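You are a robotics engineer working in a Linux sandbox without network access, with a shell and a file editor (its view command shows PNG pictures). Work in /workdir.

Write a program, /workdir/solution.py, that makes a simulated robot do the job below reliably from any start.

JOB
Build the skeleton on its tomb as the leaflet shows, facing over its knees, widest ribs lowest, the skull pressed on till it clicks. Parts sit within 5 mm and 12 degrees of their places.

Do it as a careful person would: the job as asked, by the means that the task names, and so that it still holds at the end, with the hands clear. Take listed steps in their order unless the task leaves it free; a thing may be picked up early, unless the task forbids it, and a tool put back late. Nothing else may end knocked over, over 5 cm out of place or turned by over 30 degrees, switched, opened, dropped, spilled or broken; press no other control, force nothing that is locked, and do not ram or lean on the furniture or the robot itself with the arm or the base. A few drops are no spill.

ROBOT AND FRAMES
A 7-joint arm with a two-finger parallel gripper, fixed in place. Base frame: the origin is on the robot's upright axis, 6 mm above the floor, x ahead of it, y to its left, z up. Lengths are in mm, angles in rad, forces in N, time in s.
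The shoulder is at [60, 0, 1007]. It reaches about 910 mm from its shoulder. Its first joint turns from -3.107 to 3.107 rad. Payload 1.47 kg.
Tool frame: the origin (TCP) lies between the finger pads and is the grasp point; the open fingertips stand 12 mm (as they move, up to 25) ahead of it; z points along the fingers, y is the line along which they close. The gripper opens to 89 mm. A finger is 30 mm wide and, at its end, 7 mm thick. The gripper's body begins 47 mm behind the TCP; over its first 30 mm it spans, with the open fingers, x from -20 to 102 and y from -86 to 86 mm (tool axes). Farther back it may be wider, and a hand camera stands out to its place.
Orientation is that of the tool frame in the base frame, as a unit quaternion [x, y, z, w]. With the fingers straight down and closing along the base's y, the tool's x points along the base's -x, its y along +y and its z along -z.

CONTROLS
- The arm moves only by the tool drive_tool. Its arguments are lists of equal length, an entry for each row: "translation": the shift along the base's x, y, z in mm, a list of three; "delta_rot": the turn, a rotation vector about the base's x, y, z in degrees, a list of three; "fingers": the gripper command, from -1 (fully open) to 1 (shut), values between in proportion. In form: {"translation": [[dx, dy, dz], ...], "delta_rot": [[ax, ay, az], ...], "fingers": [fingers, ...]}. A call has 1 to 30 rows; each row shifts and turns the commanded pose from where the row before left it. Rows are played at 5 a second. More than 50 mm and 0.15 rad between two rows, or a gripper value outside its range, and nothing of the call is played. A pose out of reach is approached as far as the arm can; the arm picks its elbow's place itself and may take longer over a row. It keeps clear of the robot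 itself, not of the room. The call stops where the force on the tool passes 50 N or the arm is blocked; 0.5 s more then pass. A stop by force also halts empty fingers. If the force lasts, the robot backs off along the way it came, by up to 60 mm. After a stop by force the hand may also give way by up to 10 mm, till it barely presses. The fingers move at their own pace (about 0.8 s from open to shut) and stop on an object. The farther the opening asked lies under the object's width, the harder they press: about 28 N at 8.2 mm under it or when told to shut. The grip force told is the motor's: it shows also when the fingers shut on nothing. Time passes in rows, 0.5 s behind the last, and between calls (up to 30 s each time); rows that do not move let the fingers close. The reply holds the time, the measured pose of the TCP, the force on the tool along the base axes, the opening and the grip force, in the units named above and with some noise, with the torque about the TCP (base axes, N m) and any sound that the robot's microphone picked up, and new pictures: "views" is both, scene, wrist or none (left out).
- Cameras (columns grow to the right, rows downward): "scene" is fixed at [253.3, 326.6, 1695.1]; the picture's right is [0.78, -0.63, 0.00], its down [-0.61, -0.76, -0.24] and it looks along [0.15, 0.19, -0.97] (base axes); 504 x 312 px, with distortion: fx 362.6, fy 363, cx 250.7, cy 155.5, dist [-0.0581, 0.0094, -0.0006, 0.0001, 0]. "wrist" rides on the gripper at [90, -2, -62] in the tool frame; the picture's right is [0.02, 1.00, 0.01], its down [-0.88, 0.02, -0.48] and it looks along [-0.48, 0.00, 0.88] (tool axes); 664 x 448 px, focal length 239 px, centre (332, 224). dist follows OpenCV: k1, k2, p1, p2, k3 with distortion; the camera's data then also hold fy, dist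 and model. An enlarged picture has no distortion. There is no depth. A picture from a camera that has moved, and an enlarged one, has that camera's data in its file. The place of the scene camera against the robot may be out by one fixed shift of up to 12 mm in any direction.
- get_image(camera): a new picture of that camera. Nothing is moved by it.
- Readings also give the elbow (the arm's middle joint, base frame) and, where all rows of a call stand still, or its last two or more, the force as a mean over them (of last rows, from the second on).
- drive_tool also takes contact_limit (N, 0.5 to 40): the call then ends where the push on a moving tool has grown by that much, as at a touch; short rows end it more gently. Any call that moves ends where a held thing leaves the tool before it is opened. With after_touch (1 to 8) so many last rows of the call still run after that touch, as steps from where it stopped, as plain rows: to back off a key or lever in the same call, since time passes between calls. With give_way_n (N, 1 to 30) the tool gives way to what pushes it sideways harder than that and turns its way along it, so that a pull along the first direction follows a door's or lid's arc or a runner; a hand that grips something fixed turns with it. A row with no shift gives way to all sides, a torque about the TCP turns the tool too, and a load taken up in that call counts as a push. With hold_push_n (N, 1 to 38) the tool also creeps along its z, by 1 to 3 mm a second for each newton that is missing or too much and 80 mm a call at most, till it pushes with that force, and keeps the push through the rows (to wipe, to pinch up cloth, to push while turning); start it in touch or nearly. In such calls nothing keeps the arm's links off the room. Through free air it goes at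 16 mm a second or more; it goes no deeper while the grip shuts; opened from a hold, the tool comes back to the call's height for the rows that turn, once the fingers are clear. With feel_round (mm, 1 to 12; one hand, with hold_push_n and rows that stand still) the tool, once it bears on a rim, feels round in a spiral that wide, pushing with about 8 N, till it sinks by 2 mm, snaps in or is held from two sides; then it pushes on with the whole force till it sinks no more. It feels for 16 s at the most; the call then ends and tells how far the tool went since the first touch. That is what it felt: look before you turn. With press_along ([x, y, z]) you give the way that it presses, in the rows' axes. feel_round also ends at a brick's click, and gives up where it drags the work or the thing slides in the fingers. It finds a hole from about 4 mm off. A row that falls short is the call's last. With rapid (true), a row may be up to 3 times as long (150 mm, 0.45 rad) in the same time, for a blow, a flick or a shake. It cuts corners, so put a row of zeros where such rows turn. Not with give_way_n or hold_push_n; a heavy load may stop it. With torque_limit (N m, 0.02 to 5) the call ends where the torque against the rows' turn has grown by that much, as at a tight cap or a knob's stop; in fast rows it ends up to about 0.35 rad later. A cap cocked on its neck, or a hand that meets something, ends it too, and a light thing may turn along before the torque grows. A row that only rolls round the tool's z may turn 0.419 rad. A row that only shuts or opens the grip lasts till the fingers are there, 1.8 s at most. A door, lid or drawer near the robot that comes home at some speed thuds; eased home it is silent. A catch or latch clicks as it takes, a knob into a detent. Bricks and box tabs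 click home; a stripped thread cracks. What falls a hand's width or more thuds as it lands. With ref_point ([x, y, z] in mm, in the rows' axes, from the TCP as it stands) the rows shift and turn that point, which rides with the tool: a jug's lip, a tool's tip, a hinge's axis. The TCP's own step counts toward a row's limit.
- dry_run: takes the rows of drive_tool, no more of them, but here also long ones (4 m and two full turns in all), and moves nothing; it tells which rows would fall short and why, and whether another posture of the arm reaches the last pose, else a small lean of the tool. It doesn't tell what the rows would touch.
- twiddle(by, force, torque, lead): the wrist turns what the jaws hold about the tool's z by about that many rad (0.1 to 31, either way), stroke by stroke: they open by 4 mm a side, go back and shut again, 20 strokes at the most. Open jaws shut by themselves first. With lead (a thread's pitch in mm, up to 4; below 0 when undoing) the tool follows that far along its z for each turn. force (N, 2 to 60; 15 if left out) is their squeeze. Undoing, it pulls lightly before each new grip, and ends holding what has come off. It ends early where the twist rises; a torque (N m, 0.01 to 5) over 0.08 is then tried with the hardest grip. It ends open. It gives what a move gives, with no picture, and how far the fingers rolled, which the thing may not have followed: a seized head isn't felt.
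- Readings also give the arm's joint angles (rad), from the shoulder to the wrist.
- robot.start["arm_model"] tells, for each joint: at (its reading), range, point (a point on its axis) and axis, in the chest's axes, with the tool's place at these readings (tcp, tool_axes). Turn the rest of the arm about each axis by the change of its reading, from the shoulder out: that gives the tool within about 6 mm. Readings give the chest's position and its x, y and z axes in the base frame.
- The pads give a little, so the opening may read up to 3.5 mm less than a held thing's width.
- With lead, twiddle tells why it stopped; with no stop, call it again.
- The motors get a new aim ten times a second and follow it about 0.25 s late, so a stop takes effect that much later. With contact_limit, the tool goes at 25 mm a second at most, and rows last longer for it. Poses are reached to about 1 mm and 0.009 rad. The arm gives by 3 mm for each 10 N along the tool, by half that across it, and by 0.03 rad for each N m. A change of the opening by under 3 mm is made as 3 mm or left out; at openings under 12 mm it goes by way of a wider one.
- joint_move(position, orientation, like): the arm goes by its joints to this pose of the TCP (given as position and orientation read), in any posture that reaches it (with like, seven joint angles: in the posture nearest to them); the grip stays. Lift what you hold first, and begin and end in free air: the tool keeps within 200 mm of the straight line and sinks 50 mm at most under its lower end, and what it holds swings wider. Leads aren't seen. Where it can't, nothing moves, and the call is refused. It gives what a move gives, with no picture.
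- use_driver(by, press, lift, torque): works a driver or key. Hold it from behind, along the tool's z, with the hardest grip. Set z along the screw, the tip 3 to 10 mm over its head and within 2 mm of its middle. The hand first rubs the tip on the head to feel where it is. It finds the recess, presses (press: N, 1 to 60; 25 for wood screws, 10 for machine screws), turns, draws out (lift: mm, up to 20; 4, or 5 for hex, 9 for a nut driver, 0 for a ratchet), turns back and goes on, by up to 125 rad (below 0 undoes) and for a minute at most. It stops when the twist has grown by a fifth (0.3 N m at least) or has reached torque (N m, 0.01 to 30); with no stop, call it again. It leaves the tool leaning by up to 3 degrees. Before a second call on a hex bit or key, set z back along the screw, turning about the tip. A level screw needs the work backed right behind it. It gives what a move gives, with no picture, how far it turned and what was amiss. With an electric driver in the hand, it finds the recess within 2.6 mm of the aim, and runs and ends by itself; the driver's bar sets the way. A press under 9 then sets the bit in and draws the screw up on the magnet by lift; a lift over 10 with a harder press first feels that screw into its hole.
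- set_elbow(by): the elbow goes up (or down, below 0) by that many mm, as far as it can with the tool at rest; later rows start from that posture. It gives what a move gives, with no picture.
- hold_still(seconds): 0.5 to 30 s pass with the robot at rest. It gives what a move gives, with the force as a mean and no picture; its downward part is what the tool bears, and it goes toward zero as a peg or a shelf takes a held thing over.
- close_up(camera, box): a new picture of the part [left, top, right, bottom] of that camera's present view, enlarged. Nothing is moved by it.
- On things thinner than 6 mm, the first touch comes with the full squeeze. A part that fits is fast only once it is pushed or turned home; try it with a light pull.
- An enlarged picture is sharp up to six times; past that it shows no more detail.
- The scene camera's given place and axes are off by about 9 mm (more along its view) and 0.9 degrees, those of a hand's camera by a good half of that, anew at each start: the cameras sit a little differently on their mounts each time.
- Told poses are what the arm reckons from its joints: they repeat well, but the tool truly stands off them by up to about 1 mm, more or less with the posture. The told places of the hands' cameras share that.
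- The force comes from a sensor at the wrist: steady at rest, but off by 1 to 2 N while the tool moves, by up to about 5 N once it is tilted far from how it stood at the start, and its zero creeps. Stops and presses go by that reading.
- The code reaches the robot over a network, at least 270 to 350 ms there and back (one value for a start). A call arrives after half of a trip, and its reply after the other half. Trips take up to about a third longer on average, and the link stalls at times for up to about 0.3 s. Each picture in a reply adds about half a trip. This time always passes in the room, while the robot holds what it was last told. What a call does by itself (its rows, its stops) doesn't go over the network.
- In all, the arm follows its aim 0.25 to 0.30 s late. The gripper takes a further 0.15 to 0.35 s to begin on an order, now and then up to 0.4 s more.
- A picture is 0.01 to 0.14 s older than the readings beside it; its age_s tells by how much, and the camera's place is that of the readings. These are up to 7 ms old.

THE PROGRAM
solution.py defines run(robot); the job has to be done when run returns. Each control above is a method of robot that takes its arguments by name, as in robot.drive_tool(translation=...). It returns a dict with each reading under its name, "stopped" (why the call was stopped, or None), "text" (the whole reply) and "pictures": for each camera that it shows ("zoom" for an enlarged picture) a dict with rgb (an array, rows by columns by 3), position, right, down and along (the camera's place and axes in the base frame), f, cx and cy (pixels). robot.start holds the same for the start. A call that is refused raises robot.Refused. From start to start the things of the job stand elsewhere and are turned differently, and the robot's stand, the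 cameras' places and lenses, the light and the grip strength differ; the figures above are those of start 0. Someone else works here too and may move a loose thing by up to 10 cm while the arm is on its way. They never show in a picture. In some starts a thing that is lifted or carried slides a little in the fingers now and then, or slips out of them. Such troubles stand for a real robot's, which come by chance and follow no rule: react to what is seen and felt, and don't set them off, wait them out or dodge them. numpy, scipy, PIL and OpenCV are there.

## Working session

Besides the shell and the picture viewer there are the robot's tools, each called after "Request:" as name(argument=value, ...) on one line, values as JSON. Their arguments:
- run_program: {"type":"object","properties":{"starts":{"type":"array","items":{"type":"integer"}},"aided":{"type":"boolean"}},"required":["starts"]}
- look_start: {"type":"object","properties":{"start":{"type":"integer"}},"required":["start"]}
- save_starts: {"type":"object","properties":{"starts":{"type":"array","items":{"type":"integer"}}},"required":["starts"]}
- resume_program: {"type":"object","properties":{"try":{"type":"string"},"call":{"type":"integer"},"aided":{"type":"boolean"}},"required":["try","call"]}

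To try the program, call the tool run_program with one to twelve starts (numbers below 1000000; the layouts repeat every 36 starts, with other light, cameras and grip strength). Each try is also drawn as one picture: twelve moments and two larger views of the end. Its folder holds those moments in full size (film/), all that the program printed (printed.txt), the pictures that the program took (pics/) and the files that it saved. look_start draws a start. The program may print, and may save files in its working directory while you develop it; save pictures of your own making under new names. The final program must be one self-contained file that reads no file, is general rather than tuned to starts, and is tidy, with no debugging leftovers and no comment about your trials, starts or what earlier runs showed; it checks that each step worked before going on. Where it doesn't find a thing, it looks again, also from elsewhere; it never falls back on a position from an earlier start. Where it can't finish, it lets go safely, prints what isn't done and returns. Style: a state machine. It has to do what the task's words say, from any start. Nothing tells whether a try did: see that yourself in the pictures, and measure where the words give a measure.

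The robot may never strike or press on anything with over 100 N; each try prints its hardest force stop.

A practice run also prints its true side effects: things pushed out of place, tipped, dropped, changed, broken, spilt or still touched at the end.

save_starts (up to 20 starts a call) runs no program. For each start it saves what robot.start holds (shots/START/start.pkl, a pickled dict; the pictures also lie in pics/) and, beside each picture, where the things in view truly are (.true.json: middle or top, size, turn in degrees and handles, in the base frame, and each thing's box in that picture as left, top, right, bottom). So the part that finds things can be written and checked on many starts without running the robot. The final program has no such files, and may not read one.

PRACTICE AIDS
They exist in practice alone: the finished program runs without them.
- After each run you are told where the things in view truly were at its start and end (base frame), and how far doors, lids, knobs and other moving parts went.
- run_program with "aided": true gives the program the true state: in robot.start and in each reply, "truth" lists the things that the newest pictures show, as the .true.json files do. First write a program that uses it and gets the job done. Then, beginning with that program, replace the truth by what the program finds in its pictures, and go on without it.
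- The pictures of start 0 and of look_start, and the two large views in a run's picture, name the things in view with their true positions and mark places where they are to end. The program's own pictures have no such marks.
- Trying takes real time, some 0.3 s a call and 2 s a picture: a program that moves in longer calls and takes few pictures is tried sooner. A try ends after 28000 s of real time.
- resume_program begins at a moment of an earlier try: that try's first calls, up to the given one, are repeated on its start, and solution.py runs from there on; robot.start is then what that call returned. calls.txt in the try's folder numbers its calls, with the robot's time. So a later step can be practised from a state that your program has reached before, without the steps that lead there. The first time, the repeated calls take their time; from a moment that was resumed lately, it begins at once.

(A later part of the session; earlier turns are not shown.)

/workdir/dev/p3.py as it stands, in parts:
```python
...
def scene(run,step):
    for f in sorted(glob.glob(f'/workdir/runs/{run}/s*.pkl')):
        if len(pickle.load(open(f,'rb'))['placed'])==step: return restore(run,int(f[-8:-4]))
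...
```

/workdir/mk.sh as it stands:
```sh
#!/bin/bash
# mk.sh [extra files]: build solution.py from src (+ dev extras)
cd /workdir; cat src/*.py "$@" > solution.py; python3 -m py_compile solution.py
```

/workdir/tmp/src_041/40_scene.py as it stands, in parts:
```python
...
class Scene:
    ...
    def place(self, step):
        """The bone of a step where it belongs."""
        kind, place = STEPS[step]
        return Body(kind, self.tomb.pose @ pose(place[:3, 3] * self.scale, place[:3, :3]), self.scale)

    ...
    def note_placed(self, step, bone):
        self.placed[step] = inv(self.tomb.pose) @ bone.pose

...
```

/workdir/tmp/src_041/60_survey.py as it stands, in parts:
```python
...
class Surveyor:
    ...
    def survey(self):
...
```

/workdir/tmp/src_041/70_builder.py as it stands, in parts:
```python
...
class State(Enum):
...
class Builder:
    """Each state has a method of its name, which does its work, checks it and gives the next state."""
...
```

```bash
cd /workdir && cat src/35_search.py
```

```text
# ---------------------------------------------------------------- finding things in pictures

def camera_correction(views):
    """How the camera truly sits against its told pose: the pose that makes the lines of
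    sight to the same features in different views meet."""
    sift = cv2.SIFT_create(1500, contrastThreshold=0.02, enable_precise_upscale=True)
    found = [sift.detectAndCompute(cv2.cvtColor(view.rgb, cv2.COLOR_RGB2GRAY), None) for view in views]
    rays = [view.rays([key.pt for key in keys]) @ view.camera[:3, :3] for view, (keys, _) in zip(views, found)]
    cameras, sights, blur = [], [], []
    for i, j in itertools.combinations(range(len(views)), 2):
        for best, second in cv2.BFMatcher().knnMatch(found[i][1], found[j][1], k=2):
            if best.distance < 0.72 * second.distance and norm(views[i].eye - views[j].eye) > 30:
                cameras.append((views[i].camera, views[j].camera))
                sights.append((rays[i][best.queryIdx], rays[j][best.trainIdx]))
                blur.append(np.hypot(found[i][0][best.queryIdx].size, found[j][0][best.trainIdx].size))
    cameras, sights = np.array(cameras), np.array(sights)
    weight = 1 / (0.4 + 40 * np.array(blur) / views[0].f)

    def correction(state):
        return pose(state[3:], Rotation.from_rotvec(state[:3] / 1000).as_matrix())

    def misses(state):
        """In mrad."""
        true = cameras @ correction(state)
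        ways = np.einsum("nkij,nkj->nki", true[..., :3, :3], sights)
        normals = np.cross(np.diff(true[..., :3, 3], axis=1), ways)
        return 1000 * (normals[:, 0] * ways[:, 1]).sum(1) / norm(normals, axis=(1, 2))

    state = np.zeros(6)
    for limit, softness in ((40, 6), (10, 2), (4, 0.6)):
        kept = np.abs(misses(state)) < limit
        state = least_squares(lambda s: np.r_[(misses(s) * weight)[kept], s / 100], state,
                              loss="cauchy", f_scale=softness).x
    return correction(state)


def tints(view):
    """Brightness, yellowness and redness of each pixel, as logarithms against the table, which
    is the bluest large surface. Not a number where the fingers are."""
    logs = np.log(cv2.GaussianBlur(view.rgb.astype(np.float32), (0, 0), 0.9) + 4)
    result = logs @ np.array([[1 / 3, 1 / 3, 1 / 3], [0.5, 0.5, -1], [1, -1, 0]], np.float32).T
    fingers = Shape([block(box_corners(*box)) for box in finger_boxes(view.opening)])
    result[cv2.dilate(view.fill(view.silhouettes(fingers, view.tool)), np.ones((9, 9), np.uint8)) > 0] = np.nan
    sample = result[::3, ::3].reshape(-1, 3)
    sample = sample[(sample[:, 0] > np.nanpercentile(sample[:, 0], 80) - 0.9) & (sample[:, 0] < np.log(240))]
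    return result - np.median(sample[sample[:, 1] < np.percentile(sample[:, 1], 10) + 0.045], axis=0)


def ramp(values, low, high):
    return np.clip((values - low) / (high - low), 0, 1)


def ivory(view):
    """How much each pixel looks like bone, from 0 to 1: yellowish or, in glare, brighter than the table
    near it or, where that is white as well, brighter than the shade round it."""
    bright, yellow, red = np.moveaxis(view.tints, 2, 0)

    def over(surround, f):
        coarse = cv2.resize(np.nan_to_num(bright), None, fx=f / view.f, fy=f / view.f, interpolation=cv2.INTER_AREA)
        return ramp(bright - cv2.resize(surround(coarse), bright.shape[::-1]), 0.05, 0.12)

    disc, light = cv2.getStructuringElement(cv2.MORPH_ELLIPSE, (13, 13)), view.rgb.max(2)
    glare = ramp(light, 165.0, 195.0) * over(lambda image: ndimage.percentile_filter(image, 75, 15), 60)
    white = ramp(light, 228.0, 245.0) * over(lambda image: cv2.morphologyEx(image, cv2.MORPH_OPEN, disc), 160)
    return (np.maximum.reduce([ramp(yellow, 0.04, 0.11), glare, white]) * ramp(red, 0.19, 0.13)
            * ramp(bright, -1.1, -0.7)).astype(np.float32)


def bare_table(view):
    """The pixels that show the table: smooth patches of its colour, not dark throughout."""
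    tint = np.nan_to_num(view.tints, nan=-3.0)
    bright, yellow, red = np.moveaxis(cv2.blur(tint, (3, 3)), 2, 0)
    smooth = np.hypot(*np.gradient(bright)) < 0.045
    patches, _ = ndimage.label(smooth & (np.abs(yellow) < 0.035) & (np.abs(red) < 0.035))
    lit = np.bincount(patches[bright > -0.3], minlength=patches.max() + 1) > 300
    return (lit[patches] & (patches > 0)).astype(np.float32)


class Chart:
    """A square grid on a level, onto which pictures are laid."""

    def __init__(self, middle, half, grain):
        self.middle, self.grain = np.array(middle, float), grain
        self.half = int(half / grain)
        self.size = 2 * self.half + 1
        self.grid = self.points(np.dstack(np.meshgrid(*[np.arange(self.size)] * 2)))

    def points(self, cells):
        flat = (np.asarray(cells, float) - self.half) * self.grain
        return self.middle + np.concatenate([flat, np.zeros_like(flat[..., :1])], -1)

    def cells(self, points):
        return (np.asarray(points) - self.middle)[..., :2] / self.grain + self.half

    def lay(self, view, image, above=0.0):
        pixels = view.project(self.grid + above * UP)[0].astype(np.float32)
        return cv2.remap(image, pixels, None, cv2.INTER_LINEAR, borderValue=(np.nan,) * 3)

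    def lay_ivory(self, view, others, above=0.0):
        """The colour of bone in each cell; not a number where the other things' points hide the cell."""
        pixels, depth = view.project(self.grid.reshape(-1, 3) + above * UP)
        layer = self.lay(view, view.ivory, above)
        layer.flat[pick(view.depths(others), pixels / 2) < depth + 3] = np.nan
        return layer

    def peak(self, values):
        return self.grid[np.unravel_index(values.argmax(), values.shape)]

    def hull(self, points):
        """The cells inside the convex hull of the points."""
        corners = cv2.convexHull(np.round(self.cells(points)).astype(np.int32))
        return cv2.fillConvexPoly(np.zeros((self.size, self.size), np.uint8), corners, 1) > 0

    def distances(self, points):
        """For each cell, how far it is from the nearest of the points, seen from above."""
        empty = np.ones((self.size, self.size), bool)
        x, y = np.clip(np.round(self.cells(points)), 0, self.size - 1).astype(int).T
        empty[y, x] = False
        return ndimage.distance_transform_edt(empty) * self.grain + (0 if len(x) else np.inf)


def known_mean(layers):
    """The mean over the layers that hold a number; a cell that few of them know counts less."""
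    return np.nansum(layers, 0) / np.maximum(np.isfinite(layers).sum(0), len(layers) / 2).astype(np.float32)


def table_level(views, middle):
    """The height at which the views agree best about the table's outline."""
    chart = Chart(middle, 450, 4.0)
    floors = [ramp(view.tints[..., 1], 0.1, 0.3) for view in views]

    def discord(above):
        layers = np.array([chart.lay(view, floor, above) for view, floor in zip(views, floors)])
        mean = known_mean(layers)
        rim = ndimage.distance_transform_edt(~ndimage.binary_opening(mean < 0.02, iterations=4)) < 10
        return np.nansum((layers - mean)[:, rim] ** 2) / rim.sum()

    return middle[2] + min(np.arange(-40.0, 41.0, 4.0), key=discord)


def find_box(shape, views, middle, scales, known=None):
    """Find the tomb or the holder by the rectangle of its top, or where it is known to have been.
    middle is a point on the table."""
    chart = Chart(middle, 450, 2.5)
    half = shape.solids[0].centres.max(0)[:2] / chart.grain
    guesses = [Body(shape, known.pose, known.scale, np.inf)] if known else []
    for scale in scales:
        layers = np.array([chart.lay(view, view.tints, TOP * scale) for view in views])
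        slope = (np.gradient(layers, axis=2) + 1j * np.gradient(layers, axis=1)) ** 2
        edges = known_mean(slope.sum(3) * (np.abs(slope).sum(3) + 0.03 ** 2) ** -1)
        wood = known_mean(ramp(layers[..., 2], 0.05, 0.15))
        maps = np.dstack([edges.real, edges.imag, 1 - wood if shape is TOMB else wood]).astype(np.float32)
        x, y = np.round(half * scale).astype(int)
        for yaw in range(0, 180, 4):
            warp = cv2.getRotationMatrix2D((chart.half, chart.half), yaw, 1.0)
            turned = cv2.warpAffine(maps, warp, maps.shape[:2])
            across = turned[..., :2] @ heading(2 * yaw)[:2].astype(np.float32)
            ends = np.sqrt(np.maximum(cv2.blur(across, (2, 2 * y)), 0))
            sides = np.sqrt(np.maximum(cv2.blur(-across, (2 * x, 2)), 0))
            score = sum(np.roll(ends, way * x, 1) + np.roll(sides, way * y, 0) for way in (1, -1))
            score *= cv2.blur(turned[..., 2], (2 * x, 2 * y))
            _, best, _, cell = cv2.minMaxLoc(score)
            place = chart.points(cv2.invertAffineTransform(warp) @ (*cell, 1))
            guesses.append(Body(shape, standing(place, yaw), scale, best))
    fits = [fit(guess.at(guess.pose @ turn("z", back)), views, (4, 4, 5, 0, 0, 4, 0.03), 6.0)
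            for guess in distinct(guesses, 3, 15, 20) for back in (0, 180)]
    return max(fits, key=lambda body: body.score)


def distinct(bodies, count, apart, angle):
    """The bodies with the best scores, leaving out those that lie much like a better one."""
    kept = []
    for body in sorted(bodies, key=lambda body: -body.score):
        if not any(alike(body.pose, other.pose, apart, angle) for other in kept):
            kept.append(body)
        if len(kept) == count:
            break
    return kept


def resting(body, attitude, spot):
    """The pose of a body that rests, in an attitude, on a spot."""
    points = body.at(attitude).skin()
    return pose(spot - (*points[:, :2].mean(0), points[:, 2].min())) @ attitude


def coverage(body, views):
    """The share of a body's image that has the colour of bone."""
    points = body.skin()[::3]
    shares = np.concatenate([pick(view.ivory, view.project(points[view.shows(points)])[0]) for view in views])
    return np.nansum(shares) / max(np.isfinite(shares).sum(), 1)


def likeness(body, views, chart, layers, slack):
    """Slide a body over the charted views by up to slack cells, to where bone colour fills it best."""
    size = chart.size - 2 * slack
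    score = 0

    def paint(view, loops):
        mask = np.zeros((size, size), np.uint8)
        for loop in loops:
            cells = chart.cells(view.cast(loop, chart.middle[2]))
            cv2.fillConvexPoly(mask, cv2.convexHull(np.round(cells - slack).astype(np.int32)), 1)
        return mask

    frame = body.frame
    for view, layer in zip(views, layers):
        eye = apply(inv(frame), view.eye)
        whole = paint(view, [apply(frame, points) for points in body.shape.grazing_points(eye)])
        dark = paint(view, [apply(frame, rim.points) for rim in body.shape.rims if rim.painted and rim.faces_eye(eye)])
        no_bone = cv2.dilate(whole, np.ones((7, 7), np.uint8)) - whole + 2.0 * dark
        pattern = (whole > dark) / max(whole.sum() - dark.sum(), 1) - no_bone / no_bone.sum()
        score = score + cv2.matchTemplate(layer, pattern.astype(np.float32), cv2.TM_CCORR) / len(views)
    _, best, _, cell = cv2.minMaxLoc(score)
    return Body(body.shape, shift(*(np.array(cell) - slack) * chart.grain) @ body.pose, body.scale, best)


def recognise(kind, views, spot, scale, fallen, others):
    """The best fit of a kind of bone that lies on the level of a spot, near it."""
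    slack = int(max(36, scale * kind.radius + 4))
    chart = Chart(spot + 8 * UP, 2 * slack + 16, 1.0)
    visible = [chart.lay_ivory(view, others) for view in views]
    layers = np.nan_to_num(visible, nan=0.3)
    bone = Body(kind, np.eye(4), scale)
    guesses = [likeness(bone.at(resting(bone, attitude, spot)), views, chart, layers, slack)
               for attitude in kind.attitudes(fallen)]
    guesses = [likeness(guess.at(turn_about(guess.middle, yaw * UP) @ guess.pose), views, chart, layers, 3)
               for guess in distinct(guesses, 10 if fallen else 5, 6, 20) for yaw in (-5, 0, 5)]
    guesses = distinct(guesses, 10 if fallen else 5, 6, 20)
    spread = (4, 4, 2, 15, 15, 15, 0) if fallen else (4, 4, 0.1, 0, 0, 15, 0)
    fits = [fit(guess, views, spread, 5.0, others, pivot=guess.middle)
            for guess in guesses if guess.score > max(0.15, guesses[0].score - 0.15)]
    if not fits:
        return Body(kind, guesses[0].pose, scale)
    best = max(fits, key=lambda body: body.score)
    best = fit(best, views, spread, 2.0, others, pivot=best.middle)
    unlike, like = (0.45, 0.7) if kind is VERTEBRA else (0.05, 0.3)
    shown = np.mean([np.isfinite(pick(layer, chart.cells(view.cast(best.skin(), chart.middle[2]))))
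                     for view, layer in zip(views, visible)])
    best.score *= ramp(likeness(best, views, chart, layers, 1).score / max(shown, 0.5), unlike, like)
    return best
```

Request:
run_program(starts=[83,84,85,87,88,89,90,91,92,93])

```text
start 83: the program ran to its end; ended at 845 s after 423 calls; force stops 0; side effects: none; picture: runs/042_start83/film.png
truly, at the start (base frame, mm): stone tomb middle [434.0, 389.0, 833.0], turned -57.0 degrees; pelvis middle [168.0, 430.0, 750.0], turned 162.0 degrees; vertebra middle [249.0, 560.0, 745.0], turned -34.0 degrees; vertebra middle [407.0, 219.0, 745.0], turned -96.0 degrees; wide rib ring middle [321.0, 314.0, 747.0], turned -20.0 degrees; middle rib ring middle [465.0, 281.0, 747.0], turned -97.0 degrees; narrow rib ring middle [637.0, 329.0, 747.0], turned 57.0 degrees; shoulder bone middle [464.0, 523.0, 746.0], turned -144.0 degrees; skeleton leg middle [279.0, 490.0, 786.0], turned -48.0 degrees; skeleton arm middle [352.0, 528.0, 839.0], turned -48.0 degrees; skeleton leg middle [313.0, 453.0, 786.0], turned -48.0 degrees; skeleton arm middle [386.0, 559.0, 839.0], turned -48.0 degrees; skull middle [523.0, 302.0, 763.0], turned 157.0 degrees
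truly, at the end (base frame, mm): stone tomb middle [434.0, 389.0, 833.0], turned -57.0 degrees; pelvis middle [447.0, 397.0, 823.0], turned -58.0 degrees; vertebra middle [447.0, 397.0, 850.0], turned -150.0 degrees; vertebra middle [447.0, 397.0, 839.0], turned -146.0 degrees; wide rib ring middle [434.0, 390.0, 863.0], turned -57.0 degrees; middle rib ring middle [436.0, 390.0, 878.0], turned -57.0 degrees; narrow rib ring middle [437.0, 391.0, 892.0], turned -57.0 degrees; shoulder bone middle [447.0, 398.0, 907.0], turned 122.0 degrees; skeleton leg middle [381.0, 381.0, 786.0], turned -57.0 degrees; skeleton arm middle [416.0, 447.0, 940.0], turned 122.0 degrees; skeleton leg middle [405.0, 345.0, 786.0], turned -57.0 degrees; skeleton arm middle [478.0, 348.0, 940.0], turned -58.0 degrees; skull middle [444.0, 396.0, 939.0], turned -58.0 degrees; limb holder middle [355.0, 525.0, 776.0], turned -48.0 degrees; skeleton leaflet middle [614.0, 632.0, 876.0], turned -34.0 degrees
All bones are on the tomb and the skull has clicked.

start 84: the program ran to its end; ended at 925 s after 449 calls; force stops 0; side effects: none; picture: runs/042_start84/film.png
truly, at the start (base frame, mm): stone tomb middle [413.0, 423.0, 833.0], turned 12.0 degrees; pelvis middle [137.0, 451.0, 759.0], turned 28.0 degrees; vertebra middle [379.0, 231.0, 755.0], turned -14.0 degrees; vertebra middle [358.0, 307.0, 755.0], turned -29.0 degrees; wide rib ring middle [533.0, 338.0, 756.0], turned 34.0 degrees; middle rib ring middle [571.0, 440.0, 756.0], turned -40.0 degrees; narrow rib ring middle [477.0, 245.0, 756.0], turned 77.0 degrees; shoulder bone middle [420.0, 142.0, 756.0], turned -122.0 degrees; skeleton leg middle [269.0, 576.0, 792.0], turned -51.0 degrees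; skeleton arm middle [336.0, 606.0, 839.0], turned -51.0 degrees; skeleton leg middle [297.0, 541.0, 792.0], turned -51.0 degrees; skeleton arm middle [369.0, 632.0, 839.0], turned -51.0 degrees; skull middle [264.0, 447.0, 771.0], turned -5.0 degrees
truly, at the end (base frame, mm): stone tomb middle [413.0, 423.0, 833.0], turned 12.0 degrees; pelvis middle [410.0, 436.0, 825.0], turned -168.0 degrees; vertebra middle [410.0, 436.0, 839.0], turned -78.0 degrees; vertebra middle [410.0, 435.0, 849.0], turned -78.0 degrees; wide rib ring middle [413.0, 423.0, 861.0], turned 12.0 degrees; middle rib ring middle [413.0, 424.0, 874.0], turned 12.0 degrees; narrow rib ring middle [413.0, 426.0, 887.0], turned 12.0 degrees; shoulder bone middle [410.0, 436.0, 900.0], turned -168.0 degrees; skeleton leg middle [403.0, 376.0, 792.0], turned 12.0 degrees; skeleton arm middle [359.0, 424.0, 930.0], turned -168.0 degrees; skeleton leg middle [441.0, 384.0, 792.0], turned 12.0 degrees; skeleton arm middle [461.0, 446.0, 930.0], turned 12.0 degrees; skull middle [411.0, 433.0, 929.0], turned 13.0 degrees; limb holder middle [338.0, 604.0, 783.0], turned -50.0 degrees; pumpkin knob middle [253.0, 681.0, 764.0], turned 164.0 degrees; battery candle middle [189.0, 693.0, 784.0], turned 113.0 degrees
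All bones are on the tomb and the skull has clicked.

start 85: the program ran to its end; ended at 879 s after 447 calls; force stops 0; side effects: none; picture: runs/042_start85/film.png
truly, at the start (base frame, mm): stone tomb middle [318.0, 471.0, 828.0], turned 51.0 degrees; pelvis middle [431.0, 344.0, 754.0], turned -17.0 degrees; vertebra middle [443.0, 493.0, 749.0], turned 36.0 degrees; vertebra middle [123.0, 427.0, 749.0], turned -158.0 degrees; wide rib ring middle [251.0, 336.0, 751.0], turned 119.0 degrees; middle rib ring middle [484.0, 265.0, 751.0], turned 147.0 degrees; narrow rib ring middle [406.0, 256.0, 751.0], turned 141.0 degrees; shoulder bone middle [358.0, 380.0, 750.0], turned -87.0 degrees; skeleton leg middle [196.0, 559.0, 786.0], turned -30.0 degrees; skeleton arm middle [249.0, 612.0, 834.0], turned -30.0 degrees; skeleton leg middle [235.0, 536.0, 786.0], turned -30.0 degrees; skeleton arm middle [270.0, 648.0, 834.0], turned -30.0 degrees; skull middle [134.0, 670.0, 766.0], turned 100.0 degrees; limb holder middle [252.0, 610.0, 777.0], turned -30.0 degrees
truly, at the end (base frame, mm): stone tomb middle [318.0, 471.0, 828.0], turned 51.0 degrees; pelvis middle [308.0, 479.0, 820.0], turned -129.0 degrees; vertebra middle [307.0, 479.0, 834.0], turned 54.0 degrees; vertebra middle [308.0, 479.0, 844.0], turned 141.0 degrees; wide rib ring middle [318.0, 471.0, 856.0], turned 51.0 degrees; middle rib ring middle [317.0, 472.0, 869.0], turned 51.0 degrees; narrow rib ring middle [316.0, 473.0, 882.0], turned 51.0 degrees; shoulder bone middle [307.0, 480.0, 895.0], turned -129.0 degrees; skeleton leg middle [340.0, 428.0, 786.0], turned 51.0 degrees; skeleton arm middle [341.0, 520.0, 925.0], turned 51.0 degrees; skeleton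 leg middle [365.0, 458.0, 786.0], turned 51.0 degrees; skeleton arm middle [275.0, 438.0, 925.0], turned -129.0 degrees; skull middle [310.0, 477.0, 924.0], turned 52.0 degrees; limb holder middle [252.0, 609.0, 777.0], turned -31.0 degrees; battery candle middle [136.0, 741.0, 777.0], turned 143.0 degrees; pumpkin knob middle [227.0, 717.0, 758.0], turned 150.0 degrees
All bones are on the tomb and the skull has clicked.

start 87: the program ran to its end; ended at 875 s after 434 calls; force stops 0; side effects: none; picture: runs/042_start87/film.png
truly, at the start (base frame, mm): stone tomb middle [137.0, 566.0, 820.0], turned -133.0 degrees; pelvis middle [360.0, 273.0, 744.0], turned 37.0 degrees; vertebra middle [141.0, 339.0, 739.0], turned -131.0 degrees; vertebra middle [272.0, 269.0, 739.0], turned 124.0 degrees; wide rib ring middle [514.0, 228.0, 741.0], turned -54.0 degrees; middle rib ring middle [436.0, 153.0, 741.0], turned 167.0 degrees; narrow rib ring middle [320.0, 360.0, 741.0], turned 142.0 degrees; shoulder bone middle [432.0, 236.0, 740.0], turned 162.0 degrees; skeleton leg middle [211.0, 475.0, 777.0], turned -42.0 degrees; skeleton arm middle [275.0, 516.0, 826.0], turned -42.0 degrees; skeleton leg middle [245.0, 444.0, 777.0], turned -42.0 degrees; skeleton arm middle [303.0, 547.0, 826.0], turned -42.0 degrees; skull middle [229.0, 346.0, 756.0], turned 112.0 degrees; limb holder middle [277.0, 513.0, 768.0], turned -42.0 degrees; pumpkin knob middle [220.0, 626.0, 748.0], turned 121.0 degrees; battery candle middle [124.0, 765.0, 768.0], turned 87.0 degrees
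truly, at the end (base frame, mm): stone tomb middle [137.0, 566.0, 820.0], turned -133.0 degrees; pelvis middle [147.0, 557.0, 811.0], turned 47.0 degrees; vertebra middle [146.0, 557.0, 836.0], turned 46.0 degrees; vertebra middle [147.0, 557.0, 826.0], turned 137.0 degrees; wide rib ring middle [137.0, 566.0, 848.0], turned -133.0 degrees; middle rib ring middle [138.0, 565.0, 861.0], turned -133.0 degrees; narrow rib ring middle [138.0, 564.0, 875.0], turned -133.0 degrees; shoulder bone middle [147.0, 557.0, 888.0], turned -133.0 degrees; skeleton leg middle [117.0, 611.0, 777.0], turned -133.0 degrees; skeleton arm middle [110.0, 517.0, 919.0], turned -133.0 degrees; skeleton leg middle [90.0, 582.0, 777.0], turned -133.0 degrees; skeleton arm middle [184.0, 596.0, 919.0], turned 47.0 degrees; skull middle [145.0, 559.0, 918.0], turned -134.0 degrees; limb holder middle [277.0, 513.0, 768.0], turned -42.0 degrees; skeleton leaflet middle [505.0, 576.0, 863.0], turned -37.0 degrees; pumpkin knob middle [220.0, 626.0, 748.0], turned 121.0 degrees
All bones are on the tomb and the skull has clicked.

start 88: the program ran to its end; ended at 862 s after 434 calls; force stops 0; side effects: none; picture: runs/042_start88/film.png
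truly, at the start (base frame, mm): stone tomb middle [518.0, 412.0, 833.0], turned -5.0 degrees; pelvis middle [604.0, 319.0, 751.0], turned 94.0 degrees; vertebra middle [399.0, 245.0, 746.0], turned 3.0 degrees; vertebra middle [530.0, 293.0, 746.0], turned 71.0 degrees; wide rib ring middle [376.0, 658.0, 748.0], turned 2.0 degrees; middle rib ring middle [218.0, 511.0, 748.0], turned -160.0 degrees; narrow rib ring middle [456.0, 321.0, 748.0], turned -59.0 degrees; shoulder bone middle [477.0, 253.0, 748.0], turned 80.0 degrees; skeleton leg middle [296.0, 486.0, 787.0], turned -46.0 degrees; skeleton arm middle [368.0, 527.0, 840.0], turned -46.0 degrees; skeleton leg middle [330.0, 451.0, 787.0], turned -46.0 degrees; skeleton arm middle [401.0, 558.0, 840.0], turned -46.0 degrees; skull middle [194.0, 622.0, 765.0], turned -110.0 degrees; limb holder middle [370.0, 523.0, 777.0], turned -46.0 degrees
truly, at the end (base frame, mm): stone tomb middle [518.0, 412.0, 833.0], turned -5.0 degrees; pelvis middle [519.0, 426.0, 824.0], turned -5.0 degrees; vertebra middle [520.0, 426.0, 840.0], turned -95.0 degrees; vertebra middle [519.0, 426.0, 851.0], turned 84.0 degrees; wide rib ring middle [518.0, 412.0, 864.0], turned -5.0 degrees; middle rib ring middle [518.0, 413.0, 878.0], turned -5.0 degrees; narrow rib ring middle [518.0, 415.0, 893.0], turned -5.0 degrees; shoulder bone middle [519.0, 427.0, 907.0], turned -5.0 degrees; skeleton leg middle [492.0, 365.0, 787.0], turned -5.0 degrees; skeleton arm middle [462.0, 431.0, 940.0], turned 175.0 degrees; skeleton leg middle [535.0, 361.0, 787.0], turned -5.0 degrees; skeleton arm middle [577.0, 422.0, 940.0], turned -5.0 degrees; skull middle [519.0, 423.0, 939.0], turned -4.0 degrees; limb holder middle [370.0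, 523.0, 777.0], turned -46.0 degrees; skeleton leaflet middle [628.0, 662.0, 883.0], turned -44.0 degrees; pumpkin knob middle [251.0, 708.0, 755.0], turned 91.0 degrees
All bones are on the tomb and the skull has clicked.

start 89: the program ran to its end; ended at 941 s after 449 calls; force stops 0; side effects: none; picture: runs/042_start89/film.png
truly, at the start (base frame, mm): stone tomb middle [388.0, 398.0, 844.0], turned 126.0 degrees; pelvis middle [302.0, 278.0, 760.0], turned -3.0 degrees; vertebra middle [491.0, 301.0, 755.0], turned -143.0 degrees; vertebra middle [381.0, 177.0, 755.0], turned 79.0 degrees; wide rib ring middle [661.0, 334.0, 757.0], turned 152.0 degrees; middle rib ring middle [433.0, 504.0, 757.0], turned 67.0 degrees; narrow rib ring middle [462.0, 437.0, 757.0], turned 65.0 degrees; shoulder bone middle [553.0, 341.0, 756.0], turned -53.0 degrees; skeleton leg middle [221.0, 520.0, 796.0], turned -51.0 degrees; skeleton arm middle [298.0, 554.0, 850.0], turned -51.0 degrees; skeleton leg middle [253.0, 480.0, 796.0], turned -51.0 degrees; skeleton arm middle [334.0, 584.0, 850.0], turned -51.0 degrees; skull middle [203.0, 360.0, 773.0], turned -121.0 degrees; limb holder middle [300.0, 551.0, 786.0], turned -51.0 degrees; battery candle middle [182.0, 665.0, 787.0], turned 118.0 degrees; pumpkin knob middle [241.0, 626.0, 764.0], turned 113.0 degrees
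truly, at the end (base frame, mm): stone tomb middle [388.0, 398.0, 844.0], turned 126.0 degrees; pelvis middle [376.0, 389.0, 834.0], turned 125.0 degrees; vertebra middle [376.0, 389.0, 850.0], turned 125.0 degrees; wide rib ring middle [388.0, 398.0, 875.0], turned 126.0 degrees; middle rib ring middle [387.0, 397.0, 890.0], turned 126.0 degrees; narrow rib ring middle [386.0, 396.0, 905.0], turned 126.0 degrees; shoulder bone middle [376.0, 389.0, 919.0], turned -54.0 degrees; skeleton leg middle [416.0, 445.0, 797.0], turned 126.0 degrees; skeleton arm middle [411.0, 341.0, 953.0], turned -54.0 degrees; skeleton leg middle [442.0, 409.0, 797.0], turned 126.0 degrees; skeleton arm middle [342.0, 438.0, 953.0], turned 126.0 degrees; skull middle [379.0, 391.0, 952.0], turned 127.0 degrees; skeleton leaflet middle [624.0, 613.0, 879.0], turned -46.0 degrees
All bones are on the tomb and the skull has clicked.

start 90: the program ran to its end; ended at 1252 s after 622 calls; force stops 0; side effects: none; picture: runs/042_start90/film.png
truly, at the start (base frame, mm): stone tomb middle [381.0, 376.0, 836.0], turned -72.0 degrees; pelvis middle [402.0, 515.0, 752.0], turned 67.0 degrees; vertebra middle [462.0, 305.0, 747.0], turned -50.0 degrees; vertebra middle [160.0, 445.0, 747.0], turned -139.0 degrees; wide rib ring middle [266.0, 349.0, 749.0], turned -124.0 degrees; middle rib ring middle [600.0, 333.0, 749.0], turned -164.0 degrees; narrow rib ring middle [213.0, 442.0, 749.0], turned -118.0 degrees; shoulder bone middle [397.0, 195.0, 748.0], turned 45.0 degrees; skeleton leg middle [231.0, 536.0, 789.0], turned -36.0 degrees; skeleton arm middle [295.0, 589.0, 843.0], turned -36.0 degrees; skeleton leg middle [272.0, 506.0, 789.0], turned -36.0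 degrees; skeleton arm middle [322.0, 627.0, 843.0], turned -36.0 degrees; skull middle [315.0, 284.0, 766.0], turned 49.0 degrees; pumpkin knob middle [188.0, 662.0, 756.0], turned 96.0 degrees
truly, at the end (base frame, mm): stone tomb middle [381.0, 376.0, 836.0], turned -72.0 degrees; pelvis middle [394.0, 380.0, 826.0], turned -72.0 degrees; vertebra middle [395.0, 380.0, 854.0], turned -165.0 degrees; vertebra middle [394.0, 380.0, 842.0], turned 18.0 degrees; wide rib ring middle [380.0, 376.0, 867.0], turned -72.0 degrees; middle rib ring middle [382.0, 376.0, 882.0], turned -72.0 degrees; narrow rib ring middle [383.0, 377.0, 896.0], turned -73.0 degrees; shoulder bone middle [395.0, 380.0, 911.0], turned -72.0 degrees; skeleton leg middle [340.0, 340.0, 789.0], turned -72.0 degrees; skeleton arm middle [377.0, 436.0, 945.0], turned 108.0 degrees; skeleton leg middle [326.0, 382.0, 789.0], turned -72.0 degrees; skeleton arm middle [413.0, 324.0, 945.0], turned -72.0 degrees; skull middle [392.0, 380.0, 943.0], turned -72.0 degrees; limb holder middle [299.0, 587.0, 778.0], turned -36.0 degrees; pumpkin knob middle [188.0, 662.0, 756.0], turned 96.0 degrees; battery candle middle [155.0, 757.0, 777.0], turned 134.0 degrees
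GRIP: the fingers did not close on the pelvis
All bones are on the tomb and the skull has clicked.

start 91: the program ran to its end; ended at 986 s after 494 calls; force stops 0; side effects: none; picture: runs/042_start91/film.png
truly, at the start (base frame, mm): stone tomb middle [327.0, 386.0, 827.0], turned -136.0 degrees; pelvis middle [485.0, 449.0, 746.0], turned -30.0 degrees; vertebra middle [506.0, 254.0, 742.0], turned -93.0 degrees; vertebra middle [488.0, 360.0, 742.0], turned -23.0 degrees; wide rib ring middle [142.0, 475.0, 743.0], turned -117.0 degrees; middle rib ring middle [543.0, 560.0, 743.0], turned 71.0 degrees; narrow rib ring middle [549.0, 418.0, 743.0], turned 2.0 degrees; shoulder bone middle [402.0, 323.0, 743.0], turned -98.0 degrees; skeleton leg middle [205.0, 593.0, 781.0], turned -50.0 degrees; skeleton arm middle [278.0, 627.0, 833.0], turned -50.0 degrees; skeleton leg middle [236.0, 556.0, 781.0], turned -50.0 degrees; skeleton arm middle [313.0, 656.0, 833.0], turned -50.0 degrees; skull middle [427.0, 569.0, 759.0], turned 106.0 degrees; limb holder middle [281.0, 624.0, 772.0], turned -50.0 degrees
truly, at the end (base frame, mm): stone tomb middle [327.0, 386.0, 827.0], turned -136.0 degrees; pelvis middle [337.0, 376.0, 817.0], turned -136.0 degrees; vertebra middle [337.0, 376.0, 833.0], turned -136.0 degrees; vertebra middle [337.0, 376.0, 844.0], turned 134.0 degrees; wide rib ring middle [327.0, 386.0, 856.0], turned -136.0 degrees; middle rib ring middle [328.0, 385.0, 871.0], turned -136.0 degrees; narrow rib ring middle [329.0, 384.0, 885.0], turned -135.0 degrees; shoulder bone middle [337.0, 376.0, 898.0], turned -136.0 degrees; skeleton leg middle [309.0, 435.0, 781.0], turned -136.0 degrees; skeleton arm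 middle [377.0, 415.0, 931.0], turned 44.0 degrees; skeleton leg middle [279.0, 405.0, 781.0], turned -136.0 degrees; skeleton arm middle [296.0, 337.0, 931.0], turned -136.0 degrees; skull middle [335.0, 378.0, 930.0], turned -137.0 degrees
GRIP: the fingers did not close on the vertebra
All bones are on the tomb and the skull has clicked.

start 92: the program ran to its end; ended at 889 s after 436 calls; force stops 0; side effects: none; picture: runs/042_start92/film.png
truly, at the start (base frame, mm): stone tomb middle [455.0, 433.0, 828.0], turned -107.0 degrees; pelvis middle [481.0, 146.0, 755.0], turned -111.0 degrees; vertebra middle [331.0, 374.0, 751.0], turned -76.0 degrees; vertebra middle [561.0, 302.0, 751.0], turned 81.0 degrees; wide rib ring middle [680.0, 360.0, 752.0], turned 79.0 degrees; middle rib ring middle [527.0, 507.0, 752.0], turned 106.0 degrees; narrow rib ring middle [288.0, 456.0, 752.0], turned -144.0 degrees; shoulder bone middle [506.0, 245.0, 752.0], turned -179.0 degrees; skeleton leg middle [380.0, 553.0, 787.0], turned -43.0 degrees; skeleton arm middle [442.0, 593.0, 834.0], turned -43.0 degrees; skeleton leg middle [413.0, 523.0, 787.0], turned -43.0 degrees; skeleton arm middle [470.0, 623.0, 834.0], turned -43.0 degrees; skull middle [264.0, 551.0, 767.0], turned -147.0 degrees; limb holder middle [445.0, 590.0, 778.0], turned -43.0 degrees
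truly, at the end (base frame, mm): stone tomb middle [455.0, 433.0, 828.0], turned -107.0 degrees; pelvis middle [468.0, 430.0, 820.0], turned 73.0 degrees; vertebra middle [468.0, 430.0, 834.0], turned -16.0 degrees; wide rib ring middle [455.0, 434.0, 856.0], turned -107.0 degrees; middle rib ring middle [457.0, 433.0, 869.0], turned -107.0 degrees; narrow rib ring middle [458.0, 433.0, 882.0], turned -107.0 degrees; shoulder bone middle [468.0, 430.0, 894.0], turned 73.0 degrees; skeleton leg middle [419.0, 465.0, 787.0], turned -107.0 degrees; skeleton arm middle [483.0, 479.0, 924.0], turned 73.0 degrees; skeleton leg middle [408.0, 428.0, 787.0], turned -107.0 degrees; skeleton arm middle [450.0, 381.0, 924.0], turned -108.0 degrees; skull middle [465.0, 431.0, 923.0], turned -107.0 degrees; limb holder middle [444.0, 591.0, 778.0], turned -43.0 degrees
All bones are on the tomb and the skull has clicked.

start 93: the program ran to its end; ended at 1016 s after 490 calls; force stops 0; side effects: none; picture: runs/042_start93/film.png
truly, at the start (base frame, mm): stone tomb middle [373.0, 427.0, 830.0], turned -142.0 degrees; pelvis middle [530.0, 317.0, 749.0], turned 57.0 degrees; vertebra middle [327.0, 335.0, 744.0], turned -34.0 degrees; vertebra middle [278.0, 301.0, 744.0], turned 28.0 degrees; wide rib ring middle [420.0, 285.0, 746.0], turned 36.0 degrees; middle rib ring middle [510.0, 205.0, 746.0], turned -14.0 degrees; narrow rib ring middle [589.0, 283.0, 746.0], turned -26.0 degrees; shoulder bone middle [537.0, 373.0, 745.0], turned 33.0 degrees; skeleton leg middle [249.0, 513.0, 784.0], turned -57.0 degrees; skeleton arm middle [327.0, 539.0, 837.0], turned -57.0 degrees; skeleton leg middle [276.0, 472.0, 784.0], turned -57.0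 degrees; skeleton arm middle [365.0, 564.0, 837.0], turned -57.0 degrees; skull middle [176.0, 416.0, 762.0], turned -29.0 degrees; limb holder middle [329.0, 535.0, 775.0], turned -57.0 degrees
truly, at the end (base frame, mm): stone tomb middle [394.0, 396.0, 830.0], turned -142.0 degrees; pelvis middle [403.0, 386.0, 821.0], turned -142.0 degrees; vertebra middle [403.0, 385.0, 848.0], turned 128.0 degrees; vertebra middle [403.0, 385.0, 836.0], turned -52.0 degrees; wide rib ring middle [395.0, 397.0, 860.0], turned -142.0 degrees; middle rib ring middle [395.0, 396.0, 875.0], turned -142.0 degrees; narrow rib ring middle [396.0, 395.0, 889.0], turned -143.0 degrees; shoulder bone middle [404.0, 385.0, 903.0], turned 38.0 degrees; skeleton leg middle [348.0, 421.0, 785.0], turned -142.0 degrees; skeleton arm middle [448.0, 421.0, 936.0], turned 38.0 degrees; skeleton leg middle [382.0, 448.0, 785.0], turned -142.0 degrees; skeleton arm middle [358.0, 350.0, 936.0], turned -142.0 degrees; skull middle [401.0, 388.0, 934.0], turned -144.0 degrees; limb holder middle [329.0, 535.0, 775.0], turned -57.0 degrees; battery candle middle [142.0, 694.0, 776.0], turned 106.0 degrees; pumpkin knob middle [251.0, 710.0, 754.0], turned 135.0 degrees
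All bones are on the tomb and the skull has clicked.
```

```bash
cd /workdir && cat > dev/x_res.py <<'EOF'


# ======== practice only: go on from a moment with a fallen leg, stop after the legs
_sv=Builder.survey
def _sv2(self):
    if not self.surveyor.rounds:
        self.surveyor.survey();self.scene.note_placed(0,self.scene.place(0))
    return _sv(self)
Builder.survey=_sv2
_c3=Builder.choose
Builder.choose=lambda self: State.DONE if self.step>1 else _c3(self)
_run3=run
def run(robot):
    print(list(robot.start),list(robot.start.get('pictures',{})));_run3(robot)
EOF
./mk.sh dev/dbg.py dev/x_res.py; sed -n '322,330p' runs/039_start73/calls.txt; grep -c TIGHT runs/042_*/log.txt | tr '\n' ' '
```

```text
322 589.5 s joint_move
323 591.1 s drive_tool
324 591.5 s close_up
325 592.8 s drive_tool
326 595.3 s joint_move
327 597.8 s drive_tool
328 598.1 s close_up
329 614.9 s drive_tool
330 617.7 s joint_move
runs/042_start83/log.txt:0 runs/042_start84/log.txt:0 runs/042_start85/log.txt:0 runs/042_start87/log.txt:0 runs/042_start88/log.txt:0 runs/042_start89/log.txt:0 runs/042_start90/log.txt:0 runs/042_start91/log.txt:0 runs/042_start92/log.txt:0 runs/042_start93/log.txt:0 
```

Request:
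resume_program(try="039_start73", call=298, aided=true)

```text
start 73: the program crashed; ended at 551 s after 0 calls; force stops 0; side effects: none; picture: runs/043_start73/film.png
truly, at the start (base frame, mm): stone tomb middle [257.0, 416.0, 831.0], turned -26.0 degrees; pelvis middle [435.0, 271.0, 746.0], turned 153.0 degrees; vertebra middle [447.0, 565.0, 741.0], turned -20.0 degrees; vertebra middle [235.0, 349.0, 741.0], turned 122.0 degrees; wide rib ring middle [539.0, 483.0, 743.0], turned -63.0 degrees; middle rib ring middle [471.0, 403.0, 743.0], turned 92.0 degrees; narrow rib ring middle [331.0, 322.0, 743.0], turned -84.0 degrees; shoulder bone middle [354.0, 515.0, 742.0], turned 61.0 degrees; skeleton leg middle [148.0, 626.0, 783.0], turned -46.0 degrees; skeleton arm middle [223.0, 668.0, 838.0], turned -46.0 degrees; skeleton leg middle [184.0, 589.0, 783.0], turned -46.0 degrees; skeleton arm middle [258.0, 701.0, 838.0], turned -46.0 degrees; skull middle [303.0, 544.0, 760.0], turned -134.0 degrees; limb holder middle [226.0, 665.0, 773.0], turned -46.0 degrees
truly, at the end (base frame, mm): stone tomb middle [257.0, 416.0, 831.0], turned -26.0 degrees; pelvis middle [435.0, 271.0, 746.0], turned 153.0 degrees; vertebra middle [447.0, 565.0, 741.0], turned -20.0 degrees; vertebra middle [16.0, 604.0, 741.0], turned 122.0 degrees; wide rib ring middle [539.0, 483.0, 743.0], turned -63.0 degrees; middle rib ring middle [471.0, 403.0, 743.0], turned 92.0 degrees; narrow rib ring middle [331.0, 322.0, 743.0], turned -84.0 degrees; shoulder bone middle [354.0, 515.0, 742.0], turned 61.0 degrees; skeleton leg middle [255.0, 360.0, 783.0], turned -26.0 degrees; skeleton arm middle [222.0, 670.0, 838.0], turned -48.0 degrees;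 skeleton leg middle [140.0, 540.0, 743.0], turned -38.0 degrees; skeleton arm middle [257.0, 702.0, 838.0], turned -48.0 degrees; skull middle [303.0, 544.0, 760.0], turned -134.0 degrees; limb holder middle [224.0, 666.0, 773.0], turned -48.0 degrees; skeleton leaflet middle [514.0, 736.0, 862.0], turned -45.0 degrees; pumpkin knob middle [134.0, 716.0, 750.0], turned -172.0 degrees
['stopped', 'text', 'time', 'position', 'orientation', 'force', 'mean force', 'wrist_torque', 'opening', 'gripper_force', 'joint angles', 'elbow', "joints allow a turn about the tool's z of", 'chest position', 'chest axes', 'truth', 'pictures', 'arm_model'] []
Traceback (most recent call last):
  File "solution.py", line 2436, in run
    print(list(robot.start),list(robot.start.get('pictures',{})));_run3(robot)
                                                                  ~~~~~^^^^^^^
  File "solution.py", line 2401, in run
    try: _run(_Spy(robot))
         ~~~~^^^^^^^^^^^^^
  File "solution.py", line 2333, in run
    Builder(robot).run()
    ~~~~~~~^^^^^^^
  File "solution.py", line 1930, in __init__
    overhead = camera_pose(robot.start["pictures"]["scene"])
                           ~~~~~~~~~~~~~~~~~~~~~~~^^^^^^^^^
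KeyError: 'scene'
```

```bash
cd /workdir && python3 - <<'EOF'
s=open('dev/x_res.py').read()
s=s.replace("print(list(robot.start),list(robot.start.get('pictures',{})));_run3(robot)","robot.start['pictures']={c:robot.get_image(camera=c)['pictures'][c] for c in('scene','wrist')};_run3(robot)")
open('dev/x_res.py','w').write(s)
EOF
./mk.sh dev/dbg.py dev/x_res.py
```

```text
(no output)
```

Request:
resume_program(try="039_start73", call=298, aided=true)

```text
start 73: the program ran to its end; ended at 3196 s after 1281 calls; force stops 0; side effects: none; picture: runs/044_start73/film.png
truly, at the start (base frame, mm): stone tomb middle [257.0, 416.0, 831.0], turned -26.0 degrees; pelvis middle [435.0, 271.0, 746.0], turned 153.0 degrees; vertebra middle [447.0, 565.0, 741.0], turned -20.0 degrees; vertebra middle [235.0, 349.0, 741.0], turned 122.0 degrees; wide rib ring middle [539.0, 483.0, 743.0], turned -63.0 degrees; middle rib ring middle [471.0, 403.0, 743.0], turned 92.0 degrees; narrow rib ring middle [331.0, 322.0, 743.0], turned -84.0 degrees; shoulder bone middle [354.0, 515.0, 742.0], turned 61.0 degrees; skeleton leg middle [148.0, 626.0, 783.0], turned -46.0 degrees; skeleton arm middle [223.0, 668.0, 838.0], turned -46.0 degrees; skeleton leg middle [184.0, 589.0, 783.0], turned -46.0 degrees; skeleton arm middle [258.0, 701.0, 838.0], turned -46.0 degrees; skull middle [303.0, 544.0, 760.0], turned -134.0 degrees; limb holder middle [226.0, 665.0, 773.0], turned -46.0 degrees
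truly, at the end (base frame, mm): stone tomb middle [257.0, 416.0, 831.0], turned -26.0 degrees; pelvis middle [435.0, 271.0, 746.0], turned 153.0 degrees; vertebra middle [447.0, 565.0, 741.0], turned -20.0 degrees; vertebra middle [16.0, 604.0, 741.0], turned 122.0 degrees; wide rib ring middle [539.0, 483.0, 743.0], turned -63.0 degrees; middle rib ring middle [471.0, 403.0, 743.0], turned 92.0 degrees; narrow rib ring middle [331.0, 322.0, 743.0], turned -84.0 degrees; shoulder bone middle [354.0, 515.0, 742.0], turned 61.0 degrees; skeleton leg middle [255.0, 360.0, 783.0], turned -26.0 degrees; skeleton arm middle [222.0, 670.0, 838.0], turned -48.0 degrees; skeleton leg middle [163.0, 479.0, 775.0], turned -126.0 degrees; skeleton arm middle [257.0, 702.0, 838.0], turned -48.0 degrees; skull middle [303.0, 544.0, 760.0], turned -134.0 degrees
CHOOSE: no leg is found
GRIP: the fingers did not close on the leg
CHOOSE: no leg is found
CHOOSE: no leg is found
Not done: leg, pelvis, vertebra, vertebra, wide rib ring, middle rib ring, narrow rib ring, shoulder bone, skull, arm, arm, the skull's click
```

```bash
cd /workdir && grep -E 'STOP|!!|thud|plan |spot.* leg|NUDGE|LEAVE|END|TIGHT' runs/044_start73/log.txt | sed -E 's/ +/ /g' | cut -c1-150
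```

```text
 spot [100.2 519. 735.8] leg 0.26 [149.1 505.3 802.7] yaw -104 lean 0
 spot [244.2 335. 735.8] leg 0.39 [270.1 396.1 803.2] yaw -24 lean 0
 spot [168.2 567. 735.8] leg 0.07 [142.6 501. 802.7] yaw 159 lean 0
 spot [148.2 503. 735.8] leg 0.29 [145.8 505.6 802.7] yaw -104 lean 0
 spot [588.2 551. 735.8] leg 0.39 [577.4 559.4 802.6] yaw -135 lean 0
 spot [548.2 587. 735.8] leg 0.33 [590.2 543.4 802.6] yaw -135 lean 0
 spot [472.2 663. 735.8] leg 0.34 [435.5 697.3 802.7] yaw 45 lean 0
 spot [512.2 623. 735.8] leg 0.15 [579.1 554.4 802.8] yaw -135 lean 0
 spot [436.2 699. 735.8] leg 0.37 [414.2 718.8 802.7] yaw -135 lean 0
 spot [384.2 751. 735.8] leg 0.34 [387.9 744.8 802.7] yaw -135 lean 0
 spot [624.2 459. 735.8] leg 0.19 [546.9 568. 746.2] yaw -170 lean 93
 spot [552.2 371. 735.8] leg 0.00 [547.1 409.2 802.7] yaw 50 lean 0
 spot [592.2 419. 735.8] leg 0.00 [673.2 513.4 802.7] yaw -50 lean 0
 spot [656.2 499. 735.8] leg 0.29 [560.2 579. 746.2] yaw -70 lean 92
 spot [100.2 519. 735.8] leg 0.80 [ 97.2 524.3 744.8] yaw -1 lean 90
 plan leg w 12.9 mid [ 0. 0. 18.8] lean 4/4 sw 0.0/0.0 aside 15 to None cost 16.08 x [-0.1 1. -0. ]
[1072s c278] LEAVE step 1
 plan leg w 10.7 mid [-9. 0. 20.3] lean 55/50 sw 1.1/0.7 aside 15 to None cost 31.56 x [0.8 0. 0.6]
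[1142s c305] LEAVE step 1
 spot [ 76.2 523. 735.8] leg 0.79 [ 73.3 531.1 745.4] yaw -31 lean 90
 plan leg w 12.9 mid [ 0. 0. 18.3] lean 4/4 sw 0.0/0.0 aside 15 to None cost 15.74 x [-0.1 1. 0. ]
[1298s c384] LEAVE step 1
 plan leg w 10.7 mid [-9. 0. 20.] lean 54/51 sw 0.0/0.0 aside 15 to None cost 29.23 x [0.8 0. 0.6]
[1367s c406] LEAVE step 1
 spot [168.2 451. 735.8] leg 0.38 [130.5 480.6 752.9] yaw -130 lean 177
 spot [520.2 331. 735.8] leg 0.00 [545.1 362.4 802.7] yaw -170 lean 0
 spot [504.2 479. 735.8] leg 0.32 [553.9 576.7 752. ] yaw -136 lean 169
 spot [652.2 567. 735.8] leg 0.36 [590.3 539.3 790.3] yaw 46 lean 104
 spot [140.2 475. 735.8] leg 0.56 [132.1 480.6 751.5] yaw -131 lean 178
[1582s c524] NUDGE step 1
 spot [152.2 475. 735.8] leg 0.49 [129. 491.6 753.7] yaw -130 lean 178
 spot [128.2 495. 735.8] leg 0.34 [128. 491. 752.2] yaw -130 lean 176
 spot [176.2 455. 735.8] leg 0.38 [129.4 491.7 754.7] yaw -130 lean 179
 spot [ 24.2 807. 735.8] leg 0.11 [ 66.3 798.5 802.7] yaw -89 lean 0
 spot [592.2 547. 735.8] leg 0.28 [589.2 538.3 752.8] yaw 45 lean 176
 spot [196.2 459. 810.7] leg 0.09 [205.7 456.8 828.3] yaw 69 lean 165
 spot [260.2 383. 810.7] leg 0.10 [211.9 423.6 909.7] yaw -130 lean 30
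 spot [248.2 355. 810.7] leg 0.07 [278.2 298.9 877.5] yaw 84 lean 0
 !! Setback('no leg is found')
 spot [136.2 487. 735.8] leg 0.40 [129.8 491.9 754. ] yaw -130 lean 176
 spot [164.2 463. 735.8] leg 0.52 [128.8 491.1 753.2] yaw -130 lean 180
 plan leg w 10.7 mid [-12. 0. 19.9] lean 45/45 sw 0.0/0.0 aside 28 to None cost 20.29 x [0.7 0. 0.7]
 plan leg w 10.7 mid [ 9. 0. 22.9] lean 58/32 sw 1.1/0.0 aside 50 to None cost 24.11 x [-0.4 -0. -0.9]
 !! Setback('the fingers did not close on the leg')
 spot [136.2 487. 735.8] leg 0.34 [134.6 498.1 744.8] yaw 15 lean 88
 spot [164.2 463. 735.8] leg 0.38 [129.2 491.2 751.6] yaw -130 lean 179
 spot [480.2 279. 735.8] leg 0.00 [516.6 226.5 802.7] yaw 65 lean 0
 spot [476.2 403. 735.8] leg 0.00 [541.7 386.7 802.7] yaw -25 lean 0
 spot [196.2 467. 735.8] leg 0.50 [129.2 491.7 753. ] yaw -130 lean 176
 spot [196.2 459. 810.7] leg 0.10 [186.6 465.5 911.5] yaw -112 lean 58
 spot [300.2 347. 810.7] leg 0.18 [223.6 329. 903.6] yaw -82 lean 78
 spot [240.2 359. 810.7] leg 0.08 [276.8 300. 877.6] yaw 84 lean 0
 spot [260.2 383. 810.7] leg 0.09 [221.7 427.2 909.1] yaw -118 lean 28
 !! Setback('no leg is found')
 spot [164.2 463. 735.8] leg 0.56 [129.2 491.7 754.4] yaw -130 lean 180
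 plan leg w 10.7 mid [-12. 0. 19.9] lean 45/45 sw 0.0/0.0 aside 28 to None cost 20.30 x [0.7 0. 0.7]
[2864s c1106] NUDGE step 1
 spot [132.2 487. 735.8] leg 0.39 [126.2 492. 755.3] yaw -126 lean 177
 spot [160.2 467. 735.8] leg 0.36 [126.6 491.5 756.4] yaw -126 lean 178
 spot [604.2 435. 735.8] leg 0.08 [625.3 457.6 839.7] yaw -164 lean 41
 spot [624.2 459. 735.8] leg 0.20 [546.4 567.6 748.1] yaw -179 lean 94
 spot [192.2 467. 735.8] leg 0.50 [125.6 491.9 752.6] yaw -126 lean 177
 spot [196.2 471. 810.7] leg 0.12 [156.8 477.2 826.9] yaw -94 lean 137
 spot [340.2 407. 810.7] leg 0.12 [396.5 350.8 826.4] yaw 48 lean 138
 spot [240.2 359. 810.7] leg 0.10 [275. 300.5 877.5] yaw 85 lean 0
 spot [272.2 347. 810.7] leg 0.08 [230.8 330.1 904.3] yaw -79 lean 71
 !! Setback('no leg is found')
END 3196s calls 1279 cpu 701
```

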